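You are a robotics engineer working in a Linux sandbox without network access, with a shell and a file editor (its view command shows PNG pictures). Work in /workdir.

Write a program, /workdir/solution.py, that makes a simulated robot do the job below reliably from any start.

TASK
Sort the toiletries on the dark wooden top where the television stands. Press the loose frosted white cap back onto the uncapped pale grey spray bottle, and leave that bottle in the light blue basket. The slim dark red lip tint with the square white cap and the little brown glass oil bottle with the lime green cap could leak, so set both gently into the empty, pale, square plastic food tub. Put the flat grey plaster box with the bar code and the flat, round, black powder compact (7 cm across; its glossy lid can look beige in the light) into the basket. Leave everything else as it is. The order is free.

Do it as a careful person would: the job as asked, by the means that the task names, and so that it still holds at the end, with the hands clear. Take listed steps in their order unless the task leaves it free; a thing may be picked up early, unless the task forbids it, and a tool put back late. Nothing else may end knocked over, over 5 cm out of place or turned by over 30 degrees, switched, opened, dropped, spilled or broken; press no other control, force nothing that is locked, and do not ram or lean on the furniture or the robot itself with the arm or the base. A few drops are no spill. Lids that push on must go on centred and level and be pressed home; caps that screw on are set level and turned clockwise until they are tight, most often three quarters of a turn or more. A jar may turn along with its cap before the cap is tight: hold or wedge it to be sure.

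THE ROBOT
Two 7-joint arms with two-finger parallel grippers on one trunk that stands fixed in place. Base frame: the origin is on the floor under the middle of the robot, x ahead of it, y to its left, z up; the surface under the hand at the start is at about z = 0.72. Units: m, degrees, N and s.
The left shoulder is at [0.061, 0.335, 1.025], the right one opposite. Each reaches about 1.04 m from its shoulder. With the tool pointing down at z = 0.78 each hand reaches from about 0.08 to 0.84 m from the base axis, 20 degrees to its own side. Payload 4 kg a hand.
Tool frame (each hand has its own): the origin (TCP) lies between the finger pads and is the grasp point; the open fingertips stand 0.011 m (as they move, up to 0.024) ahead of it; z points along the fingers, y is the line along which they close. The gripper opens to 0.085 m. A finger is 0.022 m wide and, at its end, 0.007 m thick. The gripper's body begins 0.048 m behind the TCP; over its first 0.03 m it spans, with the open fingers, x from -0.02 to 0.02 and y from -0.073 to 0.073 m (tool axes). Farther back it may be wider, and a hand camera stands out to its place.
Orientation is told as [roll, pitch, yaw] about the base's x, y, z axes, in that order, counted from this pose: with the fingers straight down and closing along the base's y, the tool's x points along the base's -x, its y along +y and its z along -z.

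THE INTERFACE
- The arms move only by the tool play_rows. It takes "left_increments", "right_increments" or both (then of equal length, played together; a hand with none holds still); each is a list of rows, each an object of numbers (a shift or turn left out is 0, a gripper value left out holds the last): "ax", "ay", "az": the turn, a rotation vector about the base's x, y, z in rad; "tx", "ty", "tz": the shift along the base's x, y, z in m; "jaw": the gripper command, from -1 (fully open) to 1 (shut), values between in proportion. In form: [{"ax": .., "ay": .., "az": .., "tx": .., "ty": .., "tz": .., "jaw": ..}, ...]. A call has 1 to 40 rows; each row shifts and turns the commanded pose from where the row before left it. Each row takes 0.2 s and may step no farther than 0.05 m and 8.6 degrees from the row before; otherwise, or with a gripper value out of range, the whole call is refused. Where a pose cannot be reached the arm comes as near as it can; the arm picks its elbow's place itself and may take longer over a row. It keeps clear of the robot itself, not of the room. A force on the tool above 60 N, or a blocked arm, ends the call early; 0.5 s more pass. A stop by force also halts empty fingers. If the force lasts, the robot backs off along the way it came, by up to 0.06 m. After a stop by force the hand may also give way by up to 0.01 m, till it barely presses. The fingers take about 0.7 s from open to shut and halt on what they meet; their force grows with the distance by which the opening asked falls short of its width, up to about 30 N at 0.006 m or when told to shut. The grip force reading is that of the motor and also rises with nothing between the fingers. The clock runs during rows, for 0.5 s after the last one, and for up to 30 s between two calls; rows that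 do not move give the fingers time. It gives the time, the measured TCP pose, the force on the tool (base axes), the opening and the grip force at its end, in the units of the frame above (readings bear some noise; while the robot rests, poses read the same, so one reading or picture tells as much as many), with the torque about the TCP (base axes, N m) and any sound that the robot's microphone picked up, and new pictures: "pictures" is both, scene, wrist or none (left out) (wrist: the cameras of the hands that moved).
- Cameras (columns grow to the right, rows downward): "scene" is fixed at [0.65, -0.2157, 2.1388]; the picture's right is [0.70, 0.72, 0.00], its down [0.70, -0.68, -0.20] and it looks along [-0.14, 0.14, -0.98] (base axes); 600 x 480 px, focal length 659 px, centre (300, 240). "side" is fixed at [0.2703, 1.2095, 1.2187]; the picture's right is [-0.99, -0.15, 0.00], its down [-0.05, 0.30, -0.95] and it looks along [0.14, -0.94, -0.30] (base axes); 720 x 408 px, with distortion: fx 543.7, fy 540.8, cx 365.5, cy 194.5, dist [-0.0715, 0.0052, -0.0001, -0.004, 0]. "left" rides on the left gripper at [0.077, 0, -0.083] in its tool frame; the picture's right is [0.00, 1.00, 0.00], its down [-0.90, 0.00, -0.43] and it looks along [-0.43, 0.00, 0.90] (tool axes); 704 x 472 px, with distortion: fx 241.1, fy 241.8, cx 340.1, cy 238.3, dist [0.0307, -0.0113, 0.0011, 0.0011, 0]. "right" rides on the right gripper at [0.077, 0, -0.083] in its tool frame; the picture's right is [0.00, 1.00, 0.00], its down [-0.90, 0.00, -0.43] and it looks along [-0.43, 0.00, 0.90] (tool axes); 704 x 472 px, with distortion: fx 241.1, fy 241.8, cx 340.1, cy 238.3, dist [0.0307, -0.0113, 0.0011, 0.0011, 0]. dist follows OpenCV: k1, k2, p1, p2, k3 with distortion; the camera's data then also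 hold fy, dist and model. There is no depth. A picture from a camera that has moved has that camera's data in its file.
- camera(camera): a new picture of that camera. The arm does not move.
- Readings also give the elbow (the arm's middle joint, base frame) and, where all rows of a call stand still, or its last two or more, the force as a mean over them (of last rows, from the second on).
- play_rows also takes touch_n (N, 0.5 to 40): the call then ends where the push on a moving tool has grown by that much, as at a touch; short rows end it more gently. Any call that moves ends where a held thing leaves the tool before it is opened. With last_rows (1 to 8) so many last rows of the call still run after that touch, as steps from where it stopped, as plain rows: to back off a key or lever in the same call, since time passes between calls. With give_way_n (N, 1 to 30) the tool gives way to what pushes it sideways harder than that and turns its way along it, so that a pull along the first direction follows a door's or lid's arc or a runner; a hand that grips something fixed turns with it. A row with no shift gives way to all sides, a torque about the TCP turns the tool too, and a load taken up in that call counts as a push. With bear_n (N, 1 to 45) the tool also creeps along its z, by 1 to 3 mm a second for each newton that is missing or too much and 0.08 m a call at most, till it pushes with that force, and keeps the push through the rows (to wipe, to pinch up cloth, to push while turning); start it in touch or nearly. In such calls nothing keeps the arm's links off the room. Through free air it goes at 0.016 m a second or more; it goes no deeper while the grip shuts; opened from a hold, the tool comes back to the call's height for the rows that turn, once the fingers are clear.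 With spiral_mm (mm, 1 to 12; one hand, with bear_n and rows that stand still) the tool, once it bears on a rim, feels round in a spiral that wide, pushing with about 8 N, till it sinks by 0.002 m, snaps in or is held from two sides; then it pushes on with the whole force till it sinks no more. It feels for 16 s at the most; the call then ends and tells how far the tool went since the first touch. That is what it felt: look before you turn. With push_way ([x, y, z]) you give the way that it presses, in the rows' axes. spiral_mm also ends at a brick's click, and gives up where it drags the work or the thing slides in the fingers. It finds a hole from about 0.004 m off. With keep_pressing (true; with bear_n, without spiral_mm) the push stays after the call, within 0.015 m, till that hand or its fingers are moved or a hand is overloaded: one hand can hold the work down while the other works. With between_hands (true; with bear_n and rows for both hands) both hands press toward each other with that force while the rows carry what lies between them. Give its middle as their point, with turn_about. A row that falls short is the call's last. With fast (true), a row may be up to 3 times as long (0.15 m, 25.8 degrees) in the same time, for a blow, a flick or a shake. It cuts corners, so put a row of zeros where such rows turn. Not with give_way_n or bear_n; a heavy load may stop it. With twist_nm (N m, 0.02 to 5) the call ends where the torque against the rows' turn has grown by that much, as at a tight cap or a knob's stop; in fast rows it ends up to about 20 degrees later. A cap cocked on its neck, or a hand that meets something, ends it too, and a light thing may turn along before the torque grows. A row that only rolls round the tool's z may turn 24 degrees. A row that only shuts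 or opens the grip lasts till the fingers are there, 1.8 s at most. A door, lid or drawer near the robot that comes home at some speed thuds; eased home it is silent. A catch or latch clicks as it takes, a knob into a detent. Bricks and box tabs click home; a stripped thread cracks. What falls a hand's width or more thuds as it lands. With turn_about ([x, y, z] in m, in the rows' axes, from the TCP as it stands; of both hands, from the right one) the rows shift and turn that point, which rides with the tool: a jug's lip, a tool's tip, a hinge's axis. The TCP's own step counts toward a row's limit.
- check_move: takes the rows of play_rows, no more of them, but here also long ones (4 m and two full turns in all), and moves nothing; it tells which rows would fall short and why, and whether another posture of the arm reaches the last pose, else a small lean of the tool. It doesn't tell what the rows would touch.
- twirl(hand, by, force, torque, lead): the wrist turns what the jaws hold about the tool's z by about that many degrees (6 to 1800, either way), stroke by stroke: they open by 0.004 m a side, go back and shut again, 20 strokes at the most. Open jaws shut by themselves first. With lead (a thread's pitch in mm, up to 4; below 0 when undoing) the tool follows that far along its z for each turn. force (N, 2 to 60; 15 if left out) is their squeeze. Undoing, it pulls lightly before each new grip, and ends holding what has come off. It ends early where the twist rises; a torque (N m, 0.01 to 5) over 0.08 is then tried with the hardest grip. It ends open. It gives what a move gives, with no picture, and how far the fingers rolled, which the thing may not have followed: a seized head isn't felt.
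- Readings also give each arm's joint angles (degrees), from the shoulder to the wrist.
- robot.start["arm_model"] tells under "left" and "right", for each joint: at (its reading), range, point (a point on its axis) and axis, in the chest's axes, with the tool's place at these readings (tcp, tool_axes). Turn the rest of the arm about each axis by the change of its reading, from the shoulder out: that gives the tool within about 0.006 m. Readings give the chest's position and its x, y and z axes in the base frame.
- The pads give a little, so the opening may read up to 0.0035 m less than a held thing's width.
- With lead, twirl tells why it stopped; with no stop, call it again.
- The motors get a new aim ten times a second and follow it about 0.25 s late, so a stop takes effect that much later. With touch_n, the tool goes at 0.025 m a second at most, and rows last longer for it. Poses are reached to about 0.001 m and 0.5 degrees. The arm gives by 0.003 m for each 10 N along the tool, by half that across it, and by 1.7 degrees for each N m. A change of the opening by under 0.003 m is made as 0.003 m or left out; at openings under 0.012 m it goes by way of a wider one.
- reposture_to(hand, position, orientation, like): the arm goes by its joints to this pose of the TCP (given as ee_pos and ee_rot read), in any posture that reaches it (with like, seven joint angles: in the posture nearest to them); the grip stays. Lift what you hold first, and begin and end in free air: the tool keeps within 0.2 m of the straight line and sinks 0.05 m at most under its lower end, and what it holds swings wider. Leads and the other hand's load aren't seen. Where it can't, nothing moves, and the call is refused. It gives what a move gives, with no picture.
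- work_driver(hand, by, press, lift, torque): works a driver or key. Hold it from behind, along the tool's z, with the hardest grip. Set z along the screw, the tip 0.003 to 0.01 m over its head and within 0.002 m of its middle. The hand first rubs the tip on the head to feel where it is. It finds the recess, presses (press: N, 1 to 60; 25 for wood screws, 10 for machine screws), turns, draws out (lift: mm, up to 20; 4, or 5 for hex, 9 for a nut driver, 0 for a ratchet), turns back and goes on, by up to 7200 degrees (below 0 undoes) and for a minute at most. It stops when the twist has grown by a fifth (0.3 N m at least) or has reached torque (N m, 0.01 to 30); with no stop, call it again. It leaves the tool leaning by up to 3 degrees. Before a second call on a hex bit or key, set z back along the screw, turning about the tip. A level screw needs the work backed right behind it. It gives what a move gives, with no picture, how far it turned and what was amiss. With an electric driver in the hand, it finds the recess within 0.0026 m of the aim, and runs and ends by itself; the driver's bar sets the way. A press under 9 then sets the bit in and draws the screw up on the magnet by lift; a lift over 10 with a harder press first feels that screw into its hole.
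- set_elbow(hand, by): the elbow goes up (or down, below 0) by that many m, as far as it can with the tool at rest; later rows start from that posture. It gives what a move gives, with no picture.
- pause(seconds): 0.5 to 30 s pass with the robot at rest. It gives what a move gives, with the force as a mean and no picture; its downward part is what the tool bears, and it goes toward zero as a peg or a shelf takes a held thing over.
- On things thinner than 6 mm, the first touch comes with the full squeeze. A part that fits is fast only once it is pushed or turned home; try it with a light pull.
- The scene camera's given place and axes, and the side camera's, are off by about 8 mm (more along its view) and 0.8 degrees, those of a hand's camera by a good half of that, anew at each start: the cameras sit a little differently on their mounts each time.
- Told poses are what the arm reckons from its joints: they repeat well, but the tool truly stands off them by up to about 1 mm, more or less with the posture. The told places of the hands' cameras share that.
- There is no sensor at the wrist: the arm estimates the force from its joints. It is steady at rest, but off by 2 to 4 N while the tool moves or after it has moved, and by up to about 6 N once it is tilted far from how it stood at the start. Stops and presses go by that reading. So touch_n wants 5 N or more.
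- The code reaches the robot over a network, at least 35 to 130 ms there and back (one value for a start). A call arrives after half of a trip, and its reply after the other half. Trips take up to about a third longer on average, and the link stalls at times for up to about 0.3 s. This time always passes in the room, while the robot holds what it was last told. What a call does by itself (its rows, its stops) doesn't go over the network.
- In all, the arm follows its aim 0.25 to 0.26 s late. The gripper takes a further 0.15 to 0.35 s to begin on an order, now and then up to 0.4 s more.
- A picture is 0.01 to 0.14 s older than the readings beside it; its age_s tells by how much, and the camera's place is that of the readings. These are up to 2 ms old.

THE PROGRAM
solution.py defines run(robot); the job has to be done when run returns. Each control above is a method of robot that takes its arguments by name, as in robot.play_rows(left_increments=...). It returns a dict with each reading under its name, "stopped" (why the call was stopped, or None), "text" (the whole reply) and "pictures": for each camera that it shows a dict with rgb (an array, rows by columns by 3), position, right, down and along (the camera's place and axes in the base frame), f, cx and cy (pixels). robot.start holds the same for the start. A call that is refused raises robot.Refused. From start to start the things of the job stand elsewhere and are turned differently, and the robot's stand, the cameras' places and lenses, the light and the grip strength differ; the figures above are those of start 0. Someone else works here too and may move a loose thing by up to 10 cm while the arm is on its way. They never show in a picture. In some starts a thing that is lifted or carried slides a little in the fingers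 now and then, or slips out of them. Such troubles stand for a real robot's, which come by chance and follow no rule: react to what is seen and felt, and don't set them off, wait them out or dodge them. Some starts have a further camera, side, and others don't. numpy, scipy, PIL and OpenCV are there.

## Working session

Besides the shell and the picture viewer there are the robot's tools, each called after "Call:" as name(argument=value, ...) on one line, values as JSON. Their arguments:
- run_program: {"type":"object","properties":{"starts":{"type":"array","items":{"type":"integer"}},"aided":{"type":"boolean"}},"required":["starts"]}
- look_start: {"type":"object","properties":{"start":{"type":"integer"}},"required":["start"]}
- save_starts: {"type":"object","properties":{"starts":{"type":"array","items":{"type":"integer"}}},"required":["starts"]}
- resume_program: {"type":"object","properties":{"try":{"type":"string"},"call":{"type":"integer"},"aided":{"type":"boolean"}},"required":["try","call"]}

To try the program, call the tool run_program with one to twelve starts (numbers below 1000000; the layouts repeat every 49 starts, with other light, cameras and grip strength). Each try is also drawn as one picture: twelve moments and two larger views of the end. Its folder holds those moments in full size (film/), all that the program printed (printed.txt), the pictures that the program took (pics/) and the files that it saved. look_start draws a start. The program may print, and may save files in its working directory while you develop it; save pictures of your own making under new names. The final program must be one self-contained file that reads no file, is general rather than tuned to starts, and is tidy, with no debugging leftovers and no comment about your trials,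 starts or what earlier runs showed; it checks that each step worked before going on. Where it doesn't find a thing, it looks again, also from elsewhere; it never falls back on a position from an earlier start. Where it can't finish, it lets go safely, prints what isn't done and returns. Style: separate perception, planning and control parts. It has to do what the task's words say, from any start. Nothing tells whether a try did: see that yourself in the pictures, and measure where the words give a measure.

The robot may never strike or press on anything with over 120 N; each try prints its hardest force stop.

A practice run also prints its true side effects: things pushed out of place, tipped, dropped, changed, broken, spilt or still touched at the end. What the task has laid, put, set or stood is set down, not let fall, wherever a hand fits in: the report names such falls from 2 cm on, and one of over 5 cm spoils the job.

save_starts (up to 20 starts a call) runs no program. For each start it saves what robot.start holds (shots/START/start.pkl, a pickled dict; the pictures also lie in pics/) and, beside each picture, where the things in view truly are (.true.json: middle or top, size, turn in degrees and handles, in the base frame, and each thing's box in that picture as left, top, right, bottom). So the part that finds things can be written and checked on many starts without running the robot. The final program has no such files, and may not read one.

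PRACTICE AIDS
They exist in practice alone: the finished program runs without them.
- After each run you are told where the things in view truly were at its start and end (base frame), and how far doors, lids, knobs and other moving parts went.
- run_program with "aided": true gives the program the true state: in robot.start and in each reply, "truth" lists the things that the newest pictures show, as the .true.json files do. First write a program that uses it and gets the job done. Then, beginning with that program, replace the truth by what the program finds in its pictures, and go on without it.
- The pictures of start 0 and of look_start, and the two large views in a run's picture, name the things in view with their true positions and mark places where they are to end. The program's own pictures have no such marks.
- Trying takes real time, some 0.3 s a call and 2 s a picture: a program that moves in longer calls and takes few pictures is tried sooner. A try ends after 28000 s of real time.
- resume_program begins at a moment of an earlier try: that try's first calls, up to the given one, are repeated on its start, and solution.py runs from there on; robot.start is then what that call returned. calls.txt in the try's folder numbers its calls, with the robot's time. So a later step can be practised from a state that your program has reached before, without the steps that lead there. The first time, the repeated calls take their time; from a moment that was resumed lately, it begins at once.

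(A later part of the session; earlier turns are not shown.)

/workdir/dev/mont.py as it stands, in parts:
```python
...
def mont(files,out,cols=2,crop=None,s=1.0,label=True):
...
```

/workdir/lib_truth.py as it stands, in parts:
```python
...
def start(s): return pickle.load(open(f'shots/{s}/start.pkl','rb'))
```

View /workdir/runs/046_start70041/film.png

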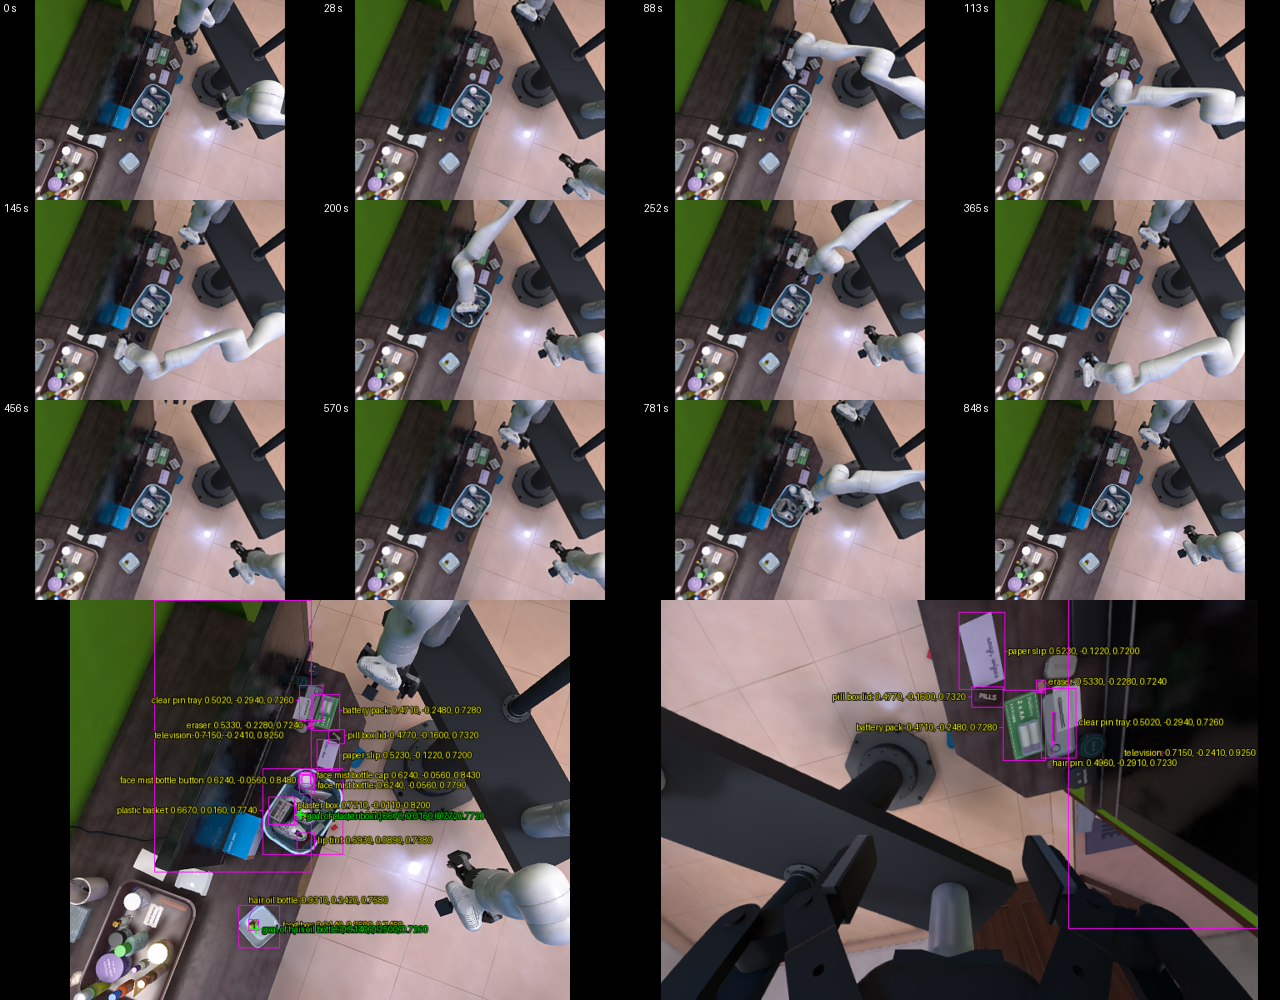

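```bash
cd /workdir; grep -v -E "check_move|camera" runs/046_start70041/calls.txt | awk '{printf "%s:%s ", $1,$2; if ($4!="play_rows") printf "[%s] ", $4}' | cut -c1-3000; echo; ls runs/046_start70041/pics | wc -l; ls runs/046_start70041/pics | head -20; cat dev/debug.py | head -120
```

```text
2:4.6 4:8.2 7:9.7 10:11.9 13:13.8 16:15.2 19:16.7 22:18.2 25:20.0 28:21.3 31:27.6 33:31.3 36:33.4 39:35.0 42:36.9 45:38.4 48:39.6 51:41.1 54:42.4 57:70.6 58:72.0 60:77.0 62:78.6 63:79.5 64:80.2 66:83.1 69:85.2 71:87.1 74:88.4 76:90.0 77:91.6 78:93.1 79:94.7 80:96.3 81:97.2 83:98.2 84:100.0 [set_elbow] 87:101.0 89:102.6 91:103.4 92:104.1 93:104.9 94:105.6 95:106.4 96:107.2 98:109.3 100:112.8 101:114.0 103:115.0 105:117.8 107:120.8 108:122.6 109:123.8 110:124.5 111:125.3 112:126.0 114:128.6 115:129.3 116:130.1 117:130.9 118:131.7 119:132.5 120:133.2 121:134.0 122:134.7 123:135.5 124:136.3 126:137.5 128:140.0 129:141.3 131:144.8 134:147.7 136:148.7 138:151.9 140:153.2 143:154.7 145:156.3 146:157.8 147:159.4 150:161.3 151:162.1 154:164.0 155:164.9 158:166.7 160:167.6 163:168.6 165:170.3 166:171.9 167:172.8 170:173.9 172:175.7 173:176.4 175:180.2 177:184.2 178:185.4 180:186.8 182:187.6 184:189.8 187:190.9 190:194.7 192:197.9 193:199.2 195:200.3 197:202.9 199:203.8 201:206.0 203:207.4 206:209.6 207:211.6 [pause] 208:212.8 210:215.6 212:216.7 213:218.2 215:221.8 218:224.7 221:226.8 224:228.3 227:230.0 230:232.2 231:234.9 [set_elbow] 234:236.2 237:238.2 240:240.4 243:244.2 244:245.6 246:248.5 249:250.2 252:252.1 255:253.4 258:254.7 261:256.0 264:257.2 267:262.2 270:277.0 272:279.3 274:282.4 277:285.7 280:287.1 283:289.6 286:291.2 289:292.8 292:294.9 295:296.5 298:297.8 301:298.9 304:303.4 306:306.1 309:308.1 312:310.3 315:311.8 318:313.1 321:315.1 324:319.5 327:324.9 330:329.4 331:331.6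 [set_elbow] 334:348.7 336:352.5 339:353.8 342:356.2 345:359.1 348:361.8 351:363.1 354:365.1 357:366.4 360:367.6 363:369.7 366:374.1 368:377.5 371:379.6 374:380.9 377:382.3 380:383.7 383:385.0 386:386.3 389:387.6 392:391.9 393:395.4 [set_elbow] 396:413.8 398:415.7 400:418.7 403:421.8 406:424.9 409:427.3 412:429.5 415:431.0 418:432.3 421:433.4 424:434.8 427:435.9 430:437.2 433:441.6 435:444.2 438:445.6 441:446.9 444:448.2 447:449.6 450:450.9 453:452.2 456:456.3 457:458.4 [set_elbow] 460:463.7 461:467.1 [set_elbow] 464:468.5 467:489.4 469:492.9 472:494.7 475:496.0 478:497.3 481:502.4 483:503.9 485:507.1 488:510.2 489:512.6 [set_elbow] 492:514.9 495:516.9 498:519.2 501:520.5 504:521.9 507:524.0 510:525.9 513:527.2 516:531.8 518:535.2 521:537.5 522:539.9 [set_elbow] 525:541.2 528:542.6 531:544.9 534:546.3 537:547.6 540:549.5 543:550.9 546:569.9 548:572.9 551:574.3 554:576.4 557:579.1 560:580.5 563:582.8 566:584.9 569:586.8 572:589.0 575:590.3 578:594.7 580:597.5 583:599.0 586:600.5 589:602.1 592:603.4 595:604.8 598:606.3 601:607.8 604:609.3 607:629.0 609:632.7 611:633.5 613:634.4 615:637.1 617:638.0 619:639.6 621:640.9 624:642.6 626:644.4 627:646.1 628:647.1 631:648.1 633:650.1 635:653.1 636:654.5 638:655.5 640:656.7 643:658.6 646:662.2 647:663.2 649:666.0 651:666.9 653:669.7 656:671.4 658:672.6 661:674.1 663:676.5 664:678.2 665:679.9 666:681.1 669:682.0 670:682.8 671:683.7 672:684.5 673:686.0 674:686.8 676:689.0 678:691.6 679:692.6 681:694.4 683:696.4 686:697.5 689:700.8 691:

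422
000_left.json
000_left.png
000_right.json
000_right.png
000_scene.json
000_scene.png
000_side.json
000_side.png
006_left.json
006_left.png
009_left.json
009_left.png
012_left.json
012_left.png
016_left.json
016_left.png
019_left.json
019_left.png
022_left.json
022_left.png


# ---- development only: logging against the truth ----
import traceback as _tb, pickle as _pk, time as _time
_NAMES={'basket':'plastic basket','tub':'food box','spray bottle':'face mist bottle button','cap':'face mist bottle cap','lip tint':'lip tint cap','oil bottle':'hair oil bottle','plaster box':'plaster box','powder compact':'powder compact'}
_truth={}; _clock=[0.0]; _npic=[0]; _log=[]; _meta=[]; _job=[]
def _p(*a):
    _log.append(' '.join(map(str,('%5.1f'%_clock[0],)+a)))
def _mm(v): return np.round(np.asarray(v)*1000,1).tolist()
class _Robot:
    def __init__(s,r):
        s._r=r; s.Refused=r.Refused; s.start=r.start; s.n=0
        for t in r.start.get('truth',[]): _truth[t['name']]=t
    def __getattr__(s,k):
        f=getattr(s._r,k)
        def call(**a):
            r=f(**a); s.n+=1; _npic[0]+=k=='camera'
            if k=='camera': _meta.append(dict(call=s.n,side=a['camera'],truth=r.get('truth'),**{n:_job[0].arms[a['camera']].read(n) for n in ('opening','joint angles','elbow','ee_pos','ee_rot')}))
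            _clock[0]=r.get('time_s',_clock[0])
            for t in r.get('truth',[]) or []:
                o=_truth.get(t['name'])
                if t['name']!='baby shoe': _truth[t['name']]=t
            x=[l for l in r['text'].split('\n') if l and 'as much as was asked' not in l and not l.startswith(('stops so far','left_','right_','chest','time','left joints','right joints'))]
            if k=='check_move':
                if 'fall short' in r['text']: _p('   CHECK',r['text'][:260])
            elif x and k!='camera': _p('   X#%d'%s.n,k,' | '.join(x)[:110])
            return r
        return call
def _err(thing,pose):
    t=_truth.get(_NAMES[thing.name])
    if not t: return 'no truth'
    h={'oil bottle':0.035,'lip tint':0.08,'spray bottle':0.125,'powder compact':0.0055}.get(thing.name,thing.height/2)
    return 'err %s tilt %s'%(_mm(pose.p+h*pose.R[:,2]-t['centre']),t.get('tilt'))
def _wrap(cls,name,after):
    f=getattr(cls,name)
    def g(s,*a,**k):
        r=f(s,*a,**k); after(s,r,*a,**k); return r
    setattr(cls,name,g)
_examine=examine; _last=[None]
def examine(*a,**k):
    _last[0]=_examine(*a,**k); return _last[0]
def _desc(arm):
    t=arm.pose; return '%s %s h%d l%d q%s F%s o%.4f/%.0f'%(arm.side[0],np.round(t.p,4).tolist(),t.yaw,round(np.degrees(np.arcsin(t.R[2,0]))),np.round(arm.read('joint angles')[4:]).astype(int).tolist(),arm.read('ft_force'),arm.opening,arm.read('finger_force'))
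_sightings=sighting_on_top; _scores=[None]
def sighting_on_top(*a):
    r=_sightings(*a); _scores[0]=r and '%.2f'%r.score; return r
_sib=sighting_in_basket
def sighting_in_basket(thing,*a):
    r=_sib(thing,*a); _p('  heap',thing.name,r and ('%.2f %.2f'%(r.support,r.likeness),_err(thing,r.pose),round(np.degrees(np.arccos(r.pose.R[2,2]))))); return r
_sif=sighting_in_fingers
def sighting_in_fingers(thing,pose,view,f):
    r=_sif(thing,pose,view,f); _p('  in hand#%d'%_npic[0],_err(thing,pose),'seen %.2f'%r.support,_mm(r.pose.p-pose.p)); return r
def _loc(s,r,thing,*a,**k):
    _p('locate',thing.name,r and _err(thing,s.room.things[thing]),_scores[0]); _scores[0]=None
_wrap(Workplace,'locate',_loc)
_wrap(Workplace,'confirm',lambda s,r,thing,*a,**k:_p('confirm#%d'%_npic[0],thing.name,r,'%.2f %.2f'%(_last[0].support,_last[0].likeness),_err(thing,_last[0].pose)))
_wrap(Arm,'unwind',lambda s,r:_p('UNWOUND',s.read('joint angles')))
_wrap(Arm,'feel_along',lambda s,r,p:_p('  hooked',s.reply['stopped'],_desc(s)))
_wrap(Job,'hook_cap',lambda s,r,*a:_p('HOOK',r))
_wrap(Arm,'lower_to',lambda s,r,z,*a:_p('  lower %.4f'%z,r,_desc(s)))
_wrap(Arm,'check_hold',lambda s,r:_p('  HOLD OK',_desc(s)))
_wrap(Job,'put_aside',lambda s,r,a:a.hold and _p('  STILL HOLDS',_desc(a)))
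_wrap(Job,'leave',lambda s,r,a,p:_p('LEFT',np.round(p.p,3),np.round(p.R[:,2],2)))
_wrap(Workplace,'look_closer',lambda s,r,t:_p('CLOSER',t.name,r))
_sor=sighting_of_rod
def sighting_of_rod(thing,*a):
    r=_sor(thing,*a); _p('  rod#%d'%_npic[0],thing.name,r and ('%.2f'%r.score,_err(thing,r.pose),round(np.degrees(np.arccos(r.pose.R[2,2]))))); return r
_pm=plan_move
def plan_move(room,thing,*a):
    t0=_time.time(); m=_pm(room,thing,*a); _p('MOVE',thing.name,m.side,m.final,'L%d'%round(np.degrees(np.arccos(-m.hold.pose.R[2,2]))*(np.sign(m.hold.pose.R[0,2]) or 1)),'tilts',[round(np.degrees(np.arccos(q.R[2,2].clip(-1,1)))) for q in (m.start,m.end)],'overlap %.4f'%m.hold.overlap,'play',m.hold.play,'%.0fs'%(_time.time()-t0)); return m
_wrap(Arm,'grip',lambda s,r,h:_p('  grip',_desc(s)))
_wrap(Arm,'press_until_snap',lambda s,r,m:_p('  press',s.snapped,_desc(s)))
_wrap(Workplace,'__init__',lambda s,r,*a:_job.append(s))
def _tr(name):
    t=_truth.get(_NAMES[name]); return t and (t['centre'],t.get('yaw'),t.get('tilt'))
_wrap(Job,'put',lambda s,r,thing:_p('PUT',thing.name,_tr(thing.name),'released',np.round(s.room.things[thing].p,3),'in basket',_mm((s.room.things[BASKET].inverse()@s.room.things[thing]).p[:2])))
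_init=Trouble.__init__
def _trouble(s,*a): _p('!!',type(s).__name__,*a); Exception.__init__(s,*a)
Trouble.__init__=_trouble
_run=run
def run(robot):
    try: _run(_Robot(robot))
    except Exception: _p(_tb.format_exc()); print(_tb.format_exc()[-400:])
    _pk.dump(dict(meta=_meta,errors={h:(a.mount_error.p,a.mount_error.R) for h,a in _job[0].arms.items() if a.mount_error}),open('meta.pkl','wb'))
    open('log.txt','w').write('\n'.join(_log)+'\n')
    print('t=%.0f'%_clock[0],'hooks',''.join(l.split()[-1][0] for l in _log if 'HOOK' in l),[l for l in _log if '!!' in l][:6])
```

```bash
cd /workdir; sed -n 185,222p runs/046_start70041/calls.txt | tr '\n' ';'; echo; ls runs/046_start70041/pics/*.png | xargs -n1 basename | tr '\n' ' ' | cut -c1-1500; echo; cat dev/mont.py
```

```text
185 189.8 s camera;186 189.9 s check_move;187 190.9 s play_rows;188 190.9 s camera;189 191.9 s check_move;190 194.7 s play_rows;191 194.8 s check_move;192 197.9 s play_rows;193 199.2 s play_rows;194 199.4 s camera;195 200.3 s play_rows;196 200.4 s check_move;197 202.9 s play_rows;198 203.0 s camera;199 203.8 s play_rows;200 203.8 s check_move;201 206.0 s play_rows;202 206.0 s camera;203 207.4 s play_rows;204 207.4 s camera;205 207.6 s check_move;206 209.6 s play_rows;207 211.6 s pause;208 212.8 s play_rows;209 212.8 s check_move;210 215.6 s play_rows;211 215.8 s check_move;212 216.7 s play_rows;213 218.2 s play_rows;214 218.3 s check_move;215 221.8 s play_rows;216 221.9 s camera;217 222.0 s check_move;218 224.7 s play_rows;219 224.8 s camera;220 224.9 s check_move;221 226.8 s play_rows;222 226.9 s camera;
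000_left.png 000_right.png 000_scene.png 000_side.png 006_left.png 009_left.png 012_left.png 016_left.png 019_left.png 022_left.png 025_left.png 029_left.png 032_left.png 038_right.png 042_right.png 045_right.png 048_right.png 051_right.png 055_right.png 058_right.png 061_right.png 069_left.png 076_left.png 079_left.png 081_left.png 097_left.png 150_left.png 153_left.png 157_left.png 160_left.png 167_left.png 172_left.png 176_left.png 181_left.png 189_left.png 208_left.png 211_left.png 217_right.png 222_right.png 226_right.png 228_right.png 241_left.png 245_left.png 248_left.png 251_left.png 254_left.png 258_left.png 261_left.png 265_left.png 268_left.png 274_right.png 277_right.png 281_right.png 284_right.png 287_right.png 290_right.png 293_right.png 296_right.png 304_left.png 307_left.png 310_left.png 314_left.png 317_left.png 320_left.png 323_left.png 326_left.png 329_left.png 332_left.png 338_right.png 341_right.png 344_right.png 347_right.png 350_right.png 353_right.png 356_right.png 360_right.png 364_right.png 370_left.png 373_left.png 376_left.png 379_left.png 382_left.png 385_left.png 389_left.png 392_left.png 395_left.png 398_left.png 403_right.png 406_right.png 409_right.png 412_right.png 415_right.png 419_right.png 422_right.png 425_right.png 429_right.png 437_left.png 440_left.png 443_left.png 446_left.png 449_left.png 452_left.png 456_left.png 459_left.png 462_left.png 465_left.png 468_left.png 473_right.png 476_right.png 479_right.png 482_right.png 485_right.png

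import sys,cv2,numpy as np
def mont(files,out,cols=2,crop=None,s=1.0,label=True):
    ims=[]
    for f in files:
        im=cv2.imread(f) if isinstance(f,str) else f.copy()
        if crop: im=im[crop[1]:crop[3],crop[0]:crop[2]]
        if s!=1: im=cv2.resize(im,None,fx=s,fy=s,interpolation=cv2.INTER_CUBIC if s>1 else cv2.INTER_AREA)
        im=np.ascontiguousarray(im)
        if label and isinstance(f,str): cv2.putText(im,f.replace('runs/','').replace('/pics','')[-34:],(2,12),0,0.45,(0,255,255),1)
        ims.append(im)
    H=max(i.shape[0] for i in ims); W=max(i.shape[1] for i in ims)
    ims=[cv2.copyMakeBorder(i,0,H-i.shape[0],0,W-i.shape[1],cv2.BORDER_CONSTANT) for i in ims]
    while len(ims)%cols: ims.append(np.zeros_like(ims[0]))
    cv2.imwrite(out,np.vstack([np.hstack(ims[i:i+cols]) for i in range(0,len(ims),cols)]))
```

```bash
cd /workdir; cat src/e_job.py
```

```text
# ======================================================================================
# The job
# ======================================================================================

ATTEMPTS = 9            # for each thing
PATIENCE = 6            # after so many of them, the other things come first
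SURE = 0.5              # the least score at which a sighting counts where the thing is expected
FOUND = 0.6             # the least score at which it counts anywhere else
HUNCH = 0.35            # the least score at which it is worth a closer look
STILL = 0.006           # a thing that is seen farther than this from its place has been moved


class Workplace:
    """The arms and what they know of the room: getting about and looking round."""

    def __init__(self, robot):
        self.arms = {side: Arm(robot, side) for side in HANDS}
        pictures = robot.start["pictures"]
        views = [View(side, pictures[side], arm.pose, arm.opening) for side, arm in self.arms.items()]
        views.append(View("scene", pictures["scene"]))
        self.room = Room(find_front_edge(views))
        self.middle = find_blue_patch(views, self.room.edge)
        self.surveys = 0
        self.handled = {}   # for each thing that has been picked up, the middle of its way
        self.hunches = {}   # for a thing that was not found, where something like it showed

    @property
    def sides(self):
        """The arms whose cameras are known well enough to work by."""
        return [side for side, arm in self.arms.items() if arm.mount_error is not None]

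    def travel(self, arm, end):
        rise, across, sink = plan_path(self.room, arm.side, arm.pose, end, arm.opening, arm.roll, arm.hold)
        if np.linalg.norm(rise.p[-1] - arm.pose.p) > 0.003:
            arm.follow(rise, 2)
        arm.follow(across)
        if np.linalg.norm(end.p - across.p[-1]) > 0.003:
            arm.follow(sink, 2)
        arm.raise_elbow()

    def park(self, arm, others=()):
        """Bring an arm to rest, clear of the other one's way through these tool poses."""
        other = self.arms[other_side(arm.side)]
        for parking in plan_parking(self.room, arm.side, arm.pose, [other.pose, *others])[:6]:
            with suppress(OutOfReach):
                if np.linalg.norm(parking.p - arm.pose.p) > 0.03 or arm.wound_up:
                    self.travel(arm, parking)
                if arm.wound_up:
                    arm.unwind()
                return

    def make_way(self, arm, tools):
        self.park(self.arms[other_side(arm.side)], tools)

    def get_ready(self):
        """Bring both hands level to the front of the top, where it is safe to turn them."""
        for arm in self.arms.values():
            depth = self.room.depth(arm.pose.p)
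            if depth > 0.04:
                arm.go(arm.pose.shifted((0.03 - depth) * self.room.edge.R[:, 0]), 4)
        for arm in self.arms.values():
            if arm.wound_up:
                self.park(arm)

    def take_pictures(self, span):
        """Pictures of the top from a row of places along its edge, which differ from survey to survey."""
        room, views = self.room, []
        for side, stations in plan_stations(room, HANDS, self.middle, span).items():
            arm, own = self.arms[side], []
            tools = [plan_survey_view(room, side, along, n) for n, along in enumerate(stations, self.surveys)]
            tools = [tool for tool in tools if tool is not None]
            self.make_way(arm, tools)
            arm.open_to(FULL_OPENING)
            for tool in tools:
                with suppress(OutOfReach):
                    self.travel(arm, tool)
                    own.append(arm.picture())
            if arm.mount_error is None:
                arm.mount_error = find_mount_error(own)
            if arm.mount_error is not None:
                for view in own:
                    view.remount(arm.mount_error)
                views += own
        self.surveys += 1
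        if not views:
            raise Trouble("the top could not be seen")
        return views

    def survey(self, wanted):
        """Look the whole top over, find the wanted things on it and measure the relief of the rest."""
        room = self.room
        span = 0.6 if self.surveys and any(thing not in room.things for thing in wanted) else 0.48
        views = self.take_pictures(span)
        room.edge = find_front_edge(views)
        coarse, fine = (room.strip(self.middle, span + 0.22, 0.38, cell) for cell in (0.003, 0.0015))
        wall = find_wall(views, coarse)
        if wall is None:
            raise Trouble("the television could not be seen")
        reachable = np.arange(fine.shape[0])[:, None] < 2 * np.resize(wall.repeat(2), fine.shape[1]) - 8
        for thing in wanted:
            self.locate(thing, views, fine, reachable)
        set_relief = partial(room.set_relief, coarse, find_relief(views, coarse), wall, find_bare_wood(views, coarse))
        set_relief()
        for thing in wanted:
            with suppress(OutOfReach):
                if thing not in room.things and self.look_closer(thing):
                    set_relief()
        if BASKET in room.things:
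            self.middle = room.along(room.things[BASKET].p)

    def locate(self, thing, views, grid, within):
        """Note where these pictures show a thing, or that they don't; tells which."""
        room = self.room
        if thing in room.things and self.confirm(thing, views_of(room.things[thing].p, views)):
            return True
        last = room.things.pop(thing, None)
        on_top, in_basket = sighting_on_top(thing, views, grid, within), None
        if thing in self.handled and GOALS[thing] is BASKET and BASKET in room.things:
            in_basket = sighting_in_basket(thing, room.things[BASKET], views)
        expected = last is not None and room.contains(BASKET, last.p)
        if on_top and on_top.score > max(FOUND, in_basket.support if in_basket else 0.0):
            foot = TOP if thing.rim else room.foot_height(on_top.pose.p)
            room.things[thing] = fit_outline(thing, Pose(at_height(on_top.pose.p, foot), on_top.pose.R), views)[0]
        elif in_basket and in_basket.support > (SURE if expected else FOUND):
            top = in_basket.pose.p + thing.height * in_basket.pose.R[:, 2]
            room.things[thing] = Pose(top - thing.height * UP, about_z(in_basket.pose.yaw))
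        elif (toppled := self.sighting_toppled(thing, views)) and toppled.score > FOUND:
            room.things[thing] = toppled.pose
        else:
            self.hunches[thing] = max(filter(None, (on_top, toppled)), key=lambda s: s.score, default=None)
        return thing in room.things

    def sighting_toppled(self, thing, views):
        """Where a slim thing shows that may have fallen on its way; None if nowhere."""
        if not thing.parts or thing not in self.handled:
            return None
        grid = Grid.around(self.handled[thing], 0.35, 0.003)
        depths = self.room.depth(grid.places(TOP))
        return sighting_of_rod(thing, views, grid, (depths > 0) & (depths < 0.3), self.room.foot_height)

    def locate_near(self, thing, point, views):
        grid = Grid.around(point, 0.14 + thing.top[0] / 2, 0.0015)
        return self.locate(thing, views, grid, np.linalg.norm((grid.places(0.0) - point)[..., :2], axis=-1) < 0.16)

    def confirm(self, thing, views):
        """Whether the pictures show the thing about where it was; if so, its pose is put right."""
        last = self.room.things[thing]
        seen = examine(thing, last, views, reach=0.004)
        if seen.support < SURE or level_distance(seen.pose.p, last.p) > STILL:
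            return False
        self.room.things[thing] = seen.pose
        return True

    def look(self, arm):
        """A picture of the room. A held thing is checked for having slid in the fingers, and masked."""
        view = arm.picture()
        if arm.hold:
            thing = arm.hold.thing
            seen = sighting_in_fingers(thing, arm.load, view, arm.hold.overlap)
            if seen.support > SURE and np.linalg.norm(seen.pose.p - arm.load.p) > 0.002:
                arm.hold = arm.hold.found_at(arm.pose, seen.pose)
            view.hide(arm.load.apply(load_points(thing)), 4)
        return view

    def glances(self, arm, target, count, distance, axes):
        """So many pictures of a point from about this distance, with the hand turned to these axes."""
        views = []
        for tool in islice(plan_glances(self.room, arm.side, axes, target, distance, arm.opening, arm.hold), 8):
            with suppress(OutOfReach):
                self.travel(arm, tool)
                views.append(self.look(arm))
            if len(views) == count:
                break
        if not views:
            raise OutOfReach(f"no place from which the {arm.side} hand could look")
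        return views

    def look_closer(self, thing):
        """Look from near by at the place where something like the thing showed; whether it is found there."""
        room, hunch = self.room, self.hunches.pop(thing, None)
        if hunch is None or hunch.score < HUNCH:
            return False
        target = focus(thing, hunch.pose)
        arm = self.arms[nearest_side(self.sides, target)]
        tool = plan_view(room, arm.side, target + 0.24 * UP, target, room.edge.yaw, limit=6.0)
        if tool is None:
            return False
        self.make_way(arm, [tool])
        return self.locate_near(thing, target, self.glances(arm, target, 4, 0.2, tool.R))

    def look_around(self, arm, thing, count=3):
        """Find a thing again from a few places above where it was, and with it what belongs in it."""
        room, last = self.room, self.room.things[thing]
        views = self.glances(arm, focus(thing, last), count, 0.22, arm.pose.R)
        held = arm.hold.thing if arm.hold else None
        contents = [other for other, pose in room.things.items()
                    if thing is TUB and other not in (TUB, held) and room.contains(TUB, pose.p)]
        for other in (thing, *contents):
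            if not self.locate_near(other, last.p, views):
                raise Trouble(f"the {other.name} is not where it should be")
        if thing is BASKET and level_distance(last.p, room.things[BASKET].p) > STILL:
            raise Trouble("the basket has been moved")


class Job:
    """The steps of the job, each with its check."""

    def __init__(self, robot):
        self.place = Workplace(robot)
        self.room, self.arms = self.place.room, self.place.arms
        self.asides = cycle([0.0, 0.0, 0.0015, -0.0015])    # how far beside the bottle's axis the cap is tried

    @property
    def capped(self):
        return any(arm.snapped for arm in self.arms.values())

    def cap_is_over(self, height):
        """Whether the cap is known to be on the bottle, no more than this far above its seat."""
        cap, bottle = self.room.things.get(CAP), self.room.things.get(BOTTLE)
        if cap is None or bottle is None:
            return False
        return level_distance(cap.p, bottle.p) < 0.01 and cap.p[2] - bottle.p[2] < CAP_SEAT + height

    def is_done(self, thing):
        if thing is CAP:
            return self.capped
        pose = self.room.things.get(thing)
        return pose is not None and pose.upright and self.room.contains(GOALS[thing], pose.p)

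    def in_sight(self):
        """The things that a survey can find: not those that others may cover by now."""
        covered = [thing for thing, goal in GOALS.items() if goal is not TUB and self.is_done(thing)]
        if self.cap_is_over(0.03):
            covered.append(BOTTLE)
        return [thing for thing in THINGS if thing not in covered]

    def reach_for(self, arm, hold, pose):
        """Bring the open fingers down round a thing, looking on the way; False if it has been moved.

        A toppled thing shows too little of its length from there, and is left to the touch.
        """
        thing, room = hold.thing, self.room
        tool = hold.tool_at(pose)
        over = highest(thing, pose) - tool.p[2] + fingertip(hold.wide) + 0.012
        arm.open_to(min(arm.opening, hold.wide))
        self.place.travel(arm, tool.shifted((over + 0.04) * UP))
        arm.open_to(hold.wide)
        for above in (over, 0.0, None):
            before = room.things[thing]
            if pose.upright and not self.place.confirm(thing, [arm.picture()]):
                return False
            tool = room.things[thing] @ before.inverse() @ tool
            if above is None:
                return True
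            arm.settle(Pose(at_height(tool.p, arm.pose.p[2]), tool.R), 0.0008)
            if arm.lower_to(tool.p[2] + above, 0.004) and arm.pose.p[2] > tool.p[2] + 0.003:
                return False

    def take(self, thing):
        """Pick the thing up with a hold that serves for its goal; gives the arm that holds it."""
        room = self.room
        for _ in range(6):
            move = plan_move(room, thing, self.place.sides)
            arm, hold = self.arms[move.side], move.hold
            self.place.make_way(arm, [hold.tool_at(move.start), hold.tool_at(move.end)])
            room.things[thing] = move.start
            if self.reach_for(arm, hold, move.start):
                arm.grip(hold)
                self.place.handled[thing] = (move.start.p + move.end.p) / 2
                if move.start.upright:
                    self.place.confirm(thing, [arm.picture()])
                arm.hold = hold.found_at(arm.pose, room.things[thing])
                if move.final:
                    return arm
                self.leave(arm, move.end)
            self.place.look_around(arm, thing)
        raise Trouble(f"the fingers did not get round the {thing.name}")

    def aim(self, arm):
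        """Carry the held thing to its goal and look at that; gives the pose in which to leave it.

        A container mostly shows well enough from right above; the bottle is hidden from there.
        """
        thing, room = arm.hold.thing, self.room
        goal = GOALS[thing]
        for from_above in (goal is not BOTTLE, False, False):
            pose, _ = plan_place(room, arm.side, arm.hold, goal_spots(room, thing))
            if pose is None:
                raise Trouble(f"no room for the {thing.name}")
            before, tool = room.things[goal], arm.hold.tool_at(pose)
            if from_above:
                self.place.travel(arm, tool.shifted(over_the_rim(goal, pose) * UP))
                views = [self.place.look(arm)]
            else:
                views = self.place.glances(arm, focus(goal, before), 1, 0.13 + goal.top[0] / 2, tool.R)
            if self.place.confirm(goal, views):
                return room.things[goal] @ before.inverse() @ pose
            self.place.look_around(arm, goal)
        raise Trouble(f"the {goal.name} is not seen in the same place twice")

    def set_down(self, arm, pose, above, below):
        """Lower the held thing from so high above this pose to so far below; whether it came to bear."""
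        tool = arm.hold.tool_at(pose)
        self.place.travel(arm, tool.shifted(above * UP))
        arm.settle(tool.shifted(above * UP), 0.0007)
        return arm.lower_to(tool.p[2] + 0.012, 0.004) or arm.lower_to(tool.p[2] - below)

    def release(self, arm):
        """Let go of what is held, and rise clear of it."""
        hold, pose = arm.hold, arm.load
        self.room.things[hold.thing] = Pose(pose.p, about_z(pose.yaw)) if pose.R[2, 2] > 0.7 else pose
        arm.open_to(hold.loose)
        arm.go(arm.pose.shifted((highest(hold.thing, pose) + 0.04 - arm.pose.p[2]) * UP))

    def leave(self, arm, pose):
        """Leave the held thing on the top, in this pose."""
        if not self.set_down(arm, pose, 0.03, 0.04) or arm.load.p[2] > pose.p[2] + 0.02:
            raise Trouble(f"the {arm.hold.thing.name} does not come to bear on the top")
        arm.hold = arm.hold.found_at(arm.pose, pose)
        self.release(arm)

    def put(self, thing):
        """Move a thing into its container, and see that it is there.

        What lies in the basket gives way before it can be felt, so the thing is only nestled into that.
        """
        arm, goal = self.take(thing), GOALS[thing]
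        soft = goal is BASKET
        for _ in range(3):
            pose = self.aim(arm)
            bears = self.set_down(arm, pose, over_the_rim(goal, pose), 0.013 if soft else 0.04)
            if (bears or soft) and arm.load.p[2] < pose.p[2] + 0.025:
                break
        else:
            raise Trouble(f"the {thing.name} does not come to bear in the {goal.name}")
        self.release(arm)
        self.place.look_around(arm, thing if soft else goal, 2)
        if not self.is_done(thing):
            raise Trouble(f"the {thing.name} did not stay in the {goal.name}")

    def hook_cap(self, arm, seat):
        """Lower the held cap onto the collar, and hook it over that if it catches; whether it went down."""
        collar = seat.shifted((COLLAR - CAP_SEAT) * UP)
        if not self.set_down(arm, collar, 0.032, 0.018) or arm.load.p[2] > collar.p[2] + 0.008:
            return False
        if arm.load.p[2] > collar.p[2] - 0.006 and not arm.snapped:
            collar = Pose(at_height(collar.p, max(arm.load.p[2], collar.p[2] - 0.002)), collar.R)
            costs = hook_costs(self.room, arm.side, arm.hold, seat)
            tools = arm.hold.tool_at(collar @ hook(1 if costs[0] < costs[1] else -1))
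            arm.go(arm.hold.tool_at(collar.shifted(0.008 * UP)))
            arm.settle(tools[0], 0.0006)
            arm.feel_along(tools[1:])
            arm.lower_to(arm.hold.tool_at(collar).p[2] - 0.015)
        return arm.snapped or arm.load.p[2] < collar.p[2] - 0.006

    def seat_cap(self):
        """Bring the cap down over the bottle's collar. A miss may cock it in the fingers: it is taken anew."""
        arm = self.take(CAP)
        seat = self.aim(arm)
        if not self.hook_cap(arm, seat.shifted(next(self.asides) * seat.R[:, 1])):
            arm.go(arm.hold.tool_at(Pose(arm.load.p + 0.04 * UP, seat.R)))
            raise Trouble("the cap does not go over the bottle's collar")
        self.release(arm)
        self.room.things[CAP] = seat

    def press_cap(self):
        """Press the cap home with the shut fingertips, unless it stands too high to be over the collar."""
        cap = self.room.things[CAP]
        side, tool = plan_press(self.room, self.place.sides, cap.p + CAP.height * UP)
        arm = self.arms[side]
        self.place.make_way(arm, [tool])
        self.place.travel(arm, tool.shifted(0.04 * UP))
        arm.open_to(0.0)
        arm.settle(tool.shifted(0.018 * UP))
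        if not arm.lower_to(tool.p[2] - 0.008):
            raise Trouble("the cap is no longer on the bottle")
        too_high = arm.pose.p[2] - tool.p[2]
        if too_high > 0.007:
            self.room.things[CAP] = cap.shifted(too_high * UP)
        else:
            arm.press_until_snap(48)
        arm.go(arm.pose.shifted(0.05 * UP))
        if not self.capped:
            raise Trouble("the cap did not snap on")

    def do(self, thing):
        for needed in (thing, GOALS[thing]):
            if needed not in self.room.things:
                raise Trouble(f"the {needed.name} was not found")
        if thing is not CAP:
            self.put(thing)
            return
        if not self.cap_is_over(0.004):
            self.seat_cap()
        if not self.capped:
            self.press_cap()

    def put_aside(self, arm):
        """Put the held thing on the top again; failing that, let it go on whatever bears it."""
        failed = []
        while arm.hold and len(failed) < 6:
            lying = arm.load.R[2, 2] < 0.7
            spots = spare_spots(self.room, arm.hold.thing, arm.load.p, failed, None if lying else arm.load.yaw, lying)
            pose, _ = plan_place(self.room, arm.side, arm.hold, spots)
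            if pose is None:
                break
            failed.append(focus(arm.hold.thing, pose))
            with suppress(Trouble):
                self.leave(arm, pose)
        with suppress(Trouble):
            if arm.hold and arm.lower_to(TOP):
                self.release(arm)

    def clear_hands(self):
        """Set down what is held, and bring both arms to rest."""
        for arm in sorted(self.arms.values(), key=lambda arm: arm.pose.p[2]):
            self.put_aside(arm)
            with suppress(Trouble):
                self.place.park(arm)

    def run(self):
        """Work through the steps, looking the top over again after each trouble; gives what is not done."""
        tries, troubles, unsure = dict.fromkeys(GOALS, 0), {}, True
        with suppress(Trouble):
            self.place.get_ready()
        while todo := [thing for thing in GOALS if not self.is_done(thing) and tries[thing] < ATTEMPTS]:
            thing = min(todo, key=lambda thing: tries[thing] // PATIENCE)
            tries[thing] += 1
            try:
                if unsure:
                    self.place.survey(self.in_sight())
                    unsure = False
                if not self.is_done(thing):
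                    self.do(thing)
            except Trouble as trouble:
                troubles[thing], unsure = trouble, True
                self.clear_hands()
                if any(arm.hold for arm in self.arms.values()):
                    break
        self.clear_hands()
        return {thing: troubles.get(thing, "not tried") for thing in GOALS if not self.is_done(thing)}


def run(robot):
    job = Job(robot)
    undone = job.run()
    for thing, trouble in undone.items():
        print(f"Not done: {thing.name} {'onto' if thing is CAP else 'into'} the {GOALS[thing].name} ({trouble})")
    if not undone:
        print("The bottle is capped and all four things are in their containers.")
```

```bash
cd /workdir; python - <<'E'
from dev.mont import mont
d='runs/046_start70041/pics/'
mont([d+f for f in ['217_right.png','222_right.png','226_right.png','228_right.png']],'/tmp/m.png',2)
E
cat src/d_control.py
```

```text
# ======================================================================================
# Control
# ======================================================================================

def jaw_command(opening):
    return float(np.clip(1 - 2 * opening / FULL_OPENING, -1, 1))


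def rows_along(start, path, stride):
    """Rows for play_rows that lead from `start` through every stride-th pose of the path."""
    count = len(path.p)
    rows, last = [], start
    for i in np.round(np.linspace(0, count, int(np.ceil(count / stride)) + 1)[1:]).astype(int) - 1:
        turn = Rotation.from_matrix(path.R[i] @ last.R.T).as_rotvec()
        rows.append(dict(zip(("tx", "ty", "tz", "ax", "ay", "az"), map(float, (*(path.p[i] - last.p), *turn)))))
        last = path[i]
    return rows


class Arm:
    """One arm: its latest readings, what it holds, and its moves."""

    def __init__(self, robot, side):
        self.robot, self.side = robot, side
        self.reply = robot.start
        self.mount_error = None
        self.hold = None
        self.snapped = False

    def read(self, name):
        return self.reply[f"{self.side}_{name}"]

    @property
    def pose(self):
        turn = Rotation.from_euler("xyz", self.read("ee_rot"), degrees=True).as_matrix()
        return Pose(np.array(self.read("ee_pos"), float), turn @ FINGERS_DOWN)

    @property
    def opening(self):
        return self.read("opening")

    @property
    def load(self):
        """The pose of the held thing."""
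        return self.pose @ self.hold.pose

    @property
    def roll(self):
        return self.read("joint angles")[6] * (1 if self.side == "left" else -1)

    @property
    def bearing(self):
        """The angle of the first joint at which the shoulder faces the wrist."""
        wrist = self.pose.p - WRIST_TO_TCP * self.pose.R[:, 2]
        return float(azimuth(wrist - SHOULDERS[self.side])) * (-1 if self.side == "left" else 1)

    @property
    def wound_up(self):
        return abs(self.read("joint angles")[0] - self.bearing) > 90

    def picture(self):
        view = View(self.side, self.robot.camera(camera=self.side)["pictures"][self.side], self.pose, self.opening)
        view.remount(self.mount_error)
        return view

    def call(self, control, **arguments):
        try:
            return getattr(self.robot, control)(**arguments)
        except self.robot.Refused as refusal:
            raise OutOfReach(f"the {self.side} arm refused a move: {refusal}") from refusal

    def play(self, rows, **options):
        """Play rows; gives why they were stopped, if so. Raises Trouble if the load slips."""
        self.reply = self.call("play_rows", **{f"{self.side}_increments": rows}, **options)
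        self.snapped |= any("heard" in line and "snap" in line for line in self.reply["text"].splitlines())
        stopped = self.reply["stopped"]
        if self.hold and not self.feels(self.hold):
            self.check_hold()
        return stopped

    @property
    def squeezing(self):
        return self.read("finger_force") > 4

    def feels(self, hold):
        return self.squeezing and -0.0045 < self.opening - hold.width < 0.008

    def check_hold(self):
        """Let the fingers come to rest; raises Trouble if they are empty or have a new part of the load."""
        self.reply = self.call("pause", seconds=1.5)
        hold = self.hold
        if not self.squeezing:
            self.open_to(hold.loose)
            raise Trouble(f"the {hold.thing.name} slipped out of the fingers")
        if not self.feels(hold):
            self.hold = hold.at_its_end(self.opening)
            raise Trouble(f"the {hold.thing.name} slipped in the fingers")

    def check_reach(self, rows):
        if "fall short" in self.call("check_move", **{f"{self.side}_increments": rows})["text"]:
            raise OutOfReach(f"the {self.side} arm cannot follow the path")

    def follow(self, path, stride=4):
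        """Move through free air along the path; with a load, slowly and a short way at a time."""
        stride, count = (min(stride, 2), 5) if self.hold else (stride, 40)
        rows = rows_along(self.pose, path, stride)
        for i in range(0, len(rows), count):
            if i % 40 == 0:
                self.check_reach(rows[i:i + 40])
            if stopped := self.play(rows[i:i + count]):
                raise Trouble(f"the {self.side} arm was stopped: {stopped}")

    def go(self, end, stride=2):
        self.follow(straight(self.side, self.pose, end, self.roll), stride)

    def settle(self, target, tolerance=0.0005):
        """Go to a pose close by, correcting until the readings agree with it."""
        for _ in range(5):
            if np.linalg.norm(target.p - self.pose.p) < tolerance:
                return
            self.play(rows_along(self.pose, straight(self.side, self.pose, target, self.roll), 1))

    def lower_to(self, z, step=0.002):
        """Go straight down to this height; tells whether something was touched on the way."""
        while self.pose.p[2] > z + 0.0015:
            drop = min(self.pose.p[2] - z, 40 * step)
            count = int(np.ceil(drop / step - 1e-6))
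            rows, before = [{"tz": -drop / count}] * count, self.pose.p[2]
            self.check_reach(rows)
            if self.play(rows, touch_n=5):
                return True
            if drop < 40 * step or before - self.pose.p[2] < drop / 2:
                break
        return False

    def feel_along(self, path):
        """Follow a path of small steps till its end or a touch."""
        rows = rows_along(self.pose, path, 1)
        self.check_reach(rows)
        self.play(rows, touch_n=5)

    def raise_elbow(self):
        """Bring the elbow back up if it has sagged."""
        sag = posture(self.side, self.pose)[4][2] - self.read("elbow")[2]
        if sag > 0.035:
            self.reply = self.call("set_elbow", hand=self.side, by=float(sag))

    def unwind(self):
        """Swing the shoulder round to the hand's side; the hand has to be in free air."""
        self.reply = self.call("reposture_to", hand=self.side, position=self.read("ee_pos"),
                               orientation=self.read("ee_rot"), like=[self.bearing, 10, 0, 90, 0, 80, 0])

    def open_to(self, opening):
        self.hold = None
        if abs(opening - self.opening) > 0.002:
            self.play([{"jaw": jaw_command(opening)}])

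    def grip(self, hold):
        self.play([{"jaw": jaw_command(hold.tight)}])
        if not self.feels(hold):
            self.open_to(hold.wide)
            raise Trouble(f"the fingers did not close on the {hold.thing.name}")
        self.hold = hold

    def press_until_snap(self, most):
        """Push straight down, a little harder each time, till something snaps or at `most` newtons."""
        start, resting = self.pose.p, self.read("ft_force")[2]
        for _ in range(24):
            if self.snapped or self.read("ft_force")[2] - resting > most:
                break
            drift = 0.7 * (start - self.pose.p)
            if self.play([{"tx": float(drift[0]), "ty": float(drift[1]), "tz": -0.002}]):
                break
```

View /tmp/m.png

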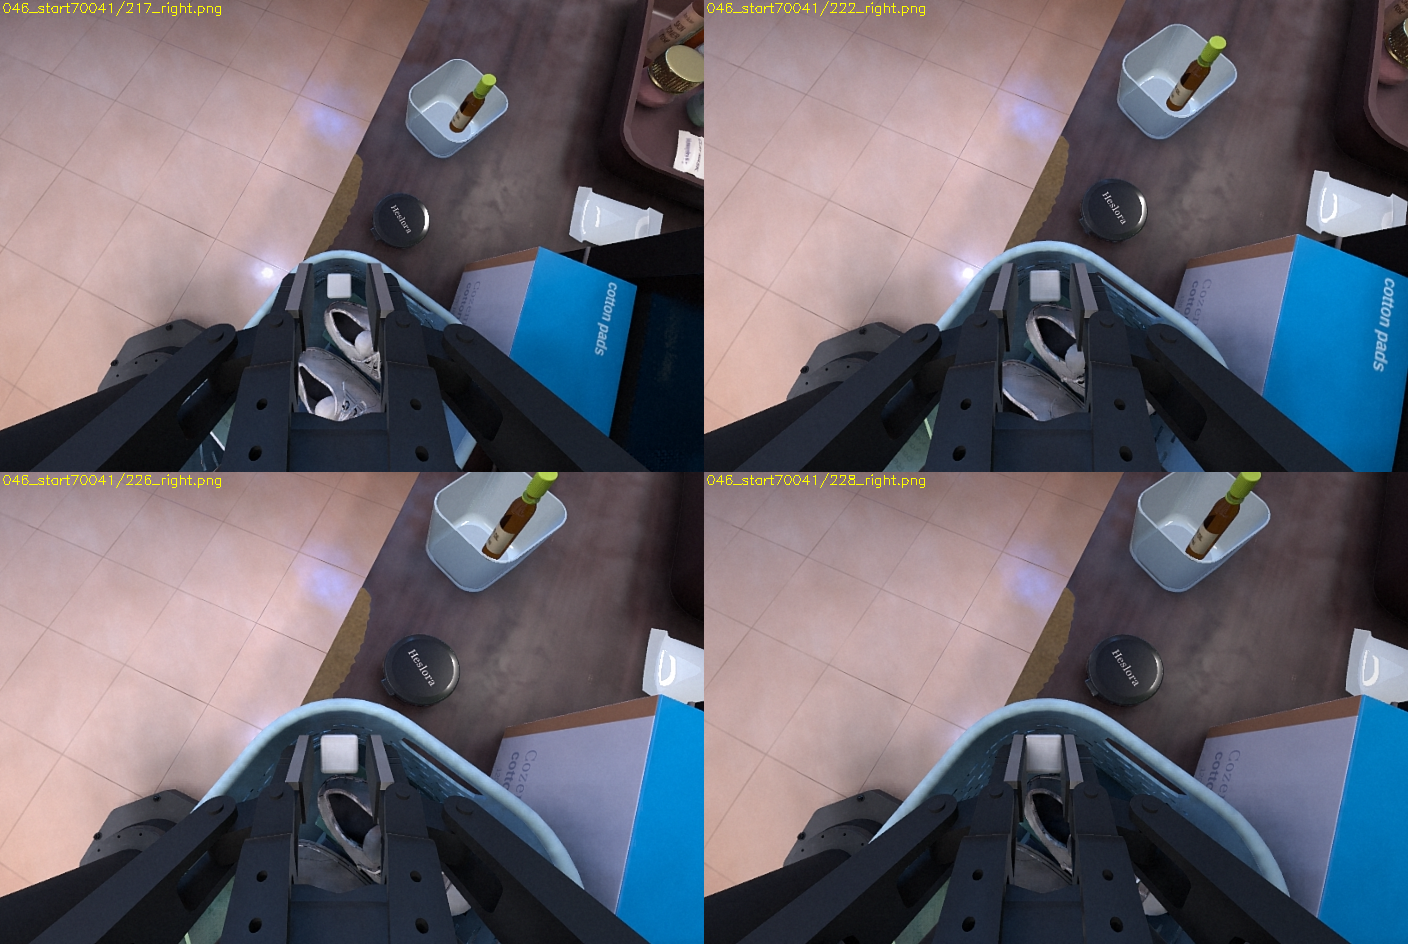

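```bash
cd /workdir; cp solution.py /tmp/solution_v3_final.py; cat > solution.py <<'E'
def run(robot):
    print(robot.start['text'][:1500])
    r = robot.camera(camera='right')
    r = robot.pause(seconds=1.0)
    print(r['text'][:900])
E
grep -n pause runs/046_start*/calls.txt; grep -v -E "check_move" runs/046_start70025/calls.txt | awk '{printf "%s:%s", $1,$2; if ($4!="play_rows") printf "%s ", substr($4,1,1); else printf " "}' | cut -c1-3500
```

```text
runs/046_start70041/calls.txt:207:207 211.6 s pause
2:1.2 4:5.5 6:8.7 7:8.8c 9:10.2 10:10.3c 12:12.7 13:12.7c 15:15.3 16:15.3c 18:17.3 19:17.4c 21:19.6 22:19.6c 24:21.0 25:21.1c 27:22.7 28:22.7c 30:28.4 32:32.3 33:32.4c 35:34.3 36:34.4c 38:36.1 39:36.1c 41:37.5 42:37.6c 44:39.0 45:39.0c 47:40.3 48:40.3c 50:41.8 51:41.8c 53:43.0 54:43.1c 56:73.6 57:75.7 59:80.2 60:80.2c 62:82.9 63:82.9c 65:85.0 66:85.0c 67:86.8 68:86.9c 70:88.0 72:89.6 73:91.3 74:92.6 75:92.7c 77:94.3 79:95.1 80:95.9 82:97.5 84:100.0 86:100.8 87:102.9 88:103.7 89:104.4 90:105.2 91:105.9 93:109.0 95:110.3 97:111.8 99:112.7 101:114.3 102:115.8 103:117.0 104:117.7 106:119.5 108:122.1 109:123.3 111:124.3 113:125.1 115:128.5 116:129.9 118:132.9 119:132.9c 121:135.9 122:136.0c 124:138.8 125:138.9c 127:140.9 128:140.9c 130:143.5 131:143.6c 133:145.4 134:145.5c 136:146.7 137:146.8c 139:148.8 140:148.8c 142:152.7 144:156.7 145:156.8c 147:158.7 148:158.8c 150:160.3 151:160.4c 153:161.8 154:161.8c 156:163.1 157:163.1c 159:164.6 160:164.6c 162:166.0 163:166.1c 165:167.9 166:168.0c 167:178.4 169:181.4 170:181.5c 172:184.3 173:184.3c 175:186.5 176:186.6c 177:188.5 178:188.5c 180:189.9 182:191.5 183:193.8 184:195.3 185:196.9 186:198.4 187:200.0 188:201.5 189:202.7 190:202.7c 192:204.2 194:205.2 195:205.9 197:208.2 199:210.7 201:211.5 202:213.7 203:214.4 204:215.2 205:215.9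 206:216.7 208:221.3 210:222.8 211:223.9 213:224.9 215:227.2 216:228.8 217:229.9 219:232.4 220:233.2 221:233.9 222:234.7 223:235.4 224:236.2 225:236.9 227:238.1 229:240.4 230:242.0 232:245.8 233:245.8c 234:247.4 235:248.1 236:248.9 237:249.6 238:250.4 240:253.3 241:253.4c 243:256.4 244:256.4c 245:257.8 246:257.9c 248:259.0 250:260.6 251:262.3 252:263.8 253:265.4 254:266.5 255:266.6c 257:267.4 259:271.2 261:274.0 262:275.1 264:276.3 266:277.2 268:278.5 269:278.6c 271:279.6 272:279.6c 274:281.5 275:282.8 277:284.6 278:284.7c 280:287.3 281:287.4c 282:288.1 284:290.3 285:290.4c 286:291.8 287:291.8c 289:293.5 290:294.5 292:296.1 293:297.6 294:299.2 295:300.7 296:301.9 298:302.7 299:302.7c 301:303.6 303:304.4 305:305.2 307:309.0 309:311.4 310:313.0 312:314.0 314:314.9 316:316.2 317:316.2c 319:317.5 320:317.5c 322:319.6 324:321.2 325:322.8 326:322.8c 327:323.6 328:324.4 330:327.0 331:327.0c 332:327.8 334:329.6 335:329.6c 336:331.6 337:331.6c 339:332.8 341:334.4 342:336.0 343:337.5 344:339.1 345:340.1 346:340.2c 348:341.1 349:341.9 350:342.6 351:343.4 352:344.1 354:346.3 356:349.5 357:350.7 359:351.7 361:353.1 362:353.1c 364:354.2 365:354.2c 367:359.1 369:361.7 370:364.0 371:364.0c 373:366.9 374:366.9c 376:368.5 377:368.6c 378:370.3 379:370.3c 381:371.6 383:373.2 384:374.8 385:376.3 386:377.9 387:379.5 388:381.1 389:382.0 390:382.1c 392:383.0 393:383.8 394:384.5 396:386.9 398:389.2 399:390.3 401:391.3 403:392.6 404:392.6c 406:393.7 407:393.7c 409:396.8 
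```

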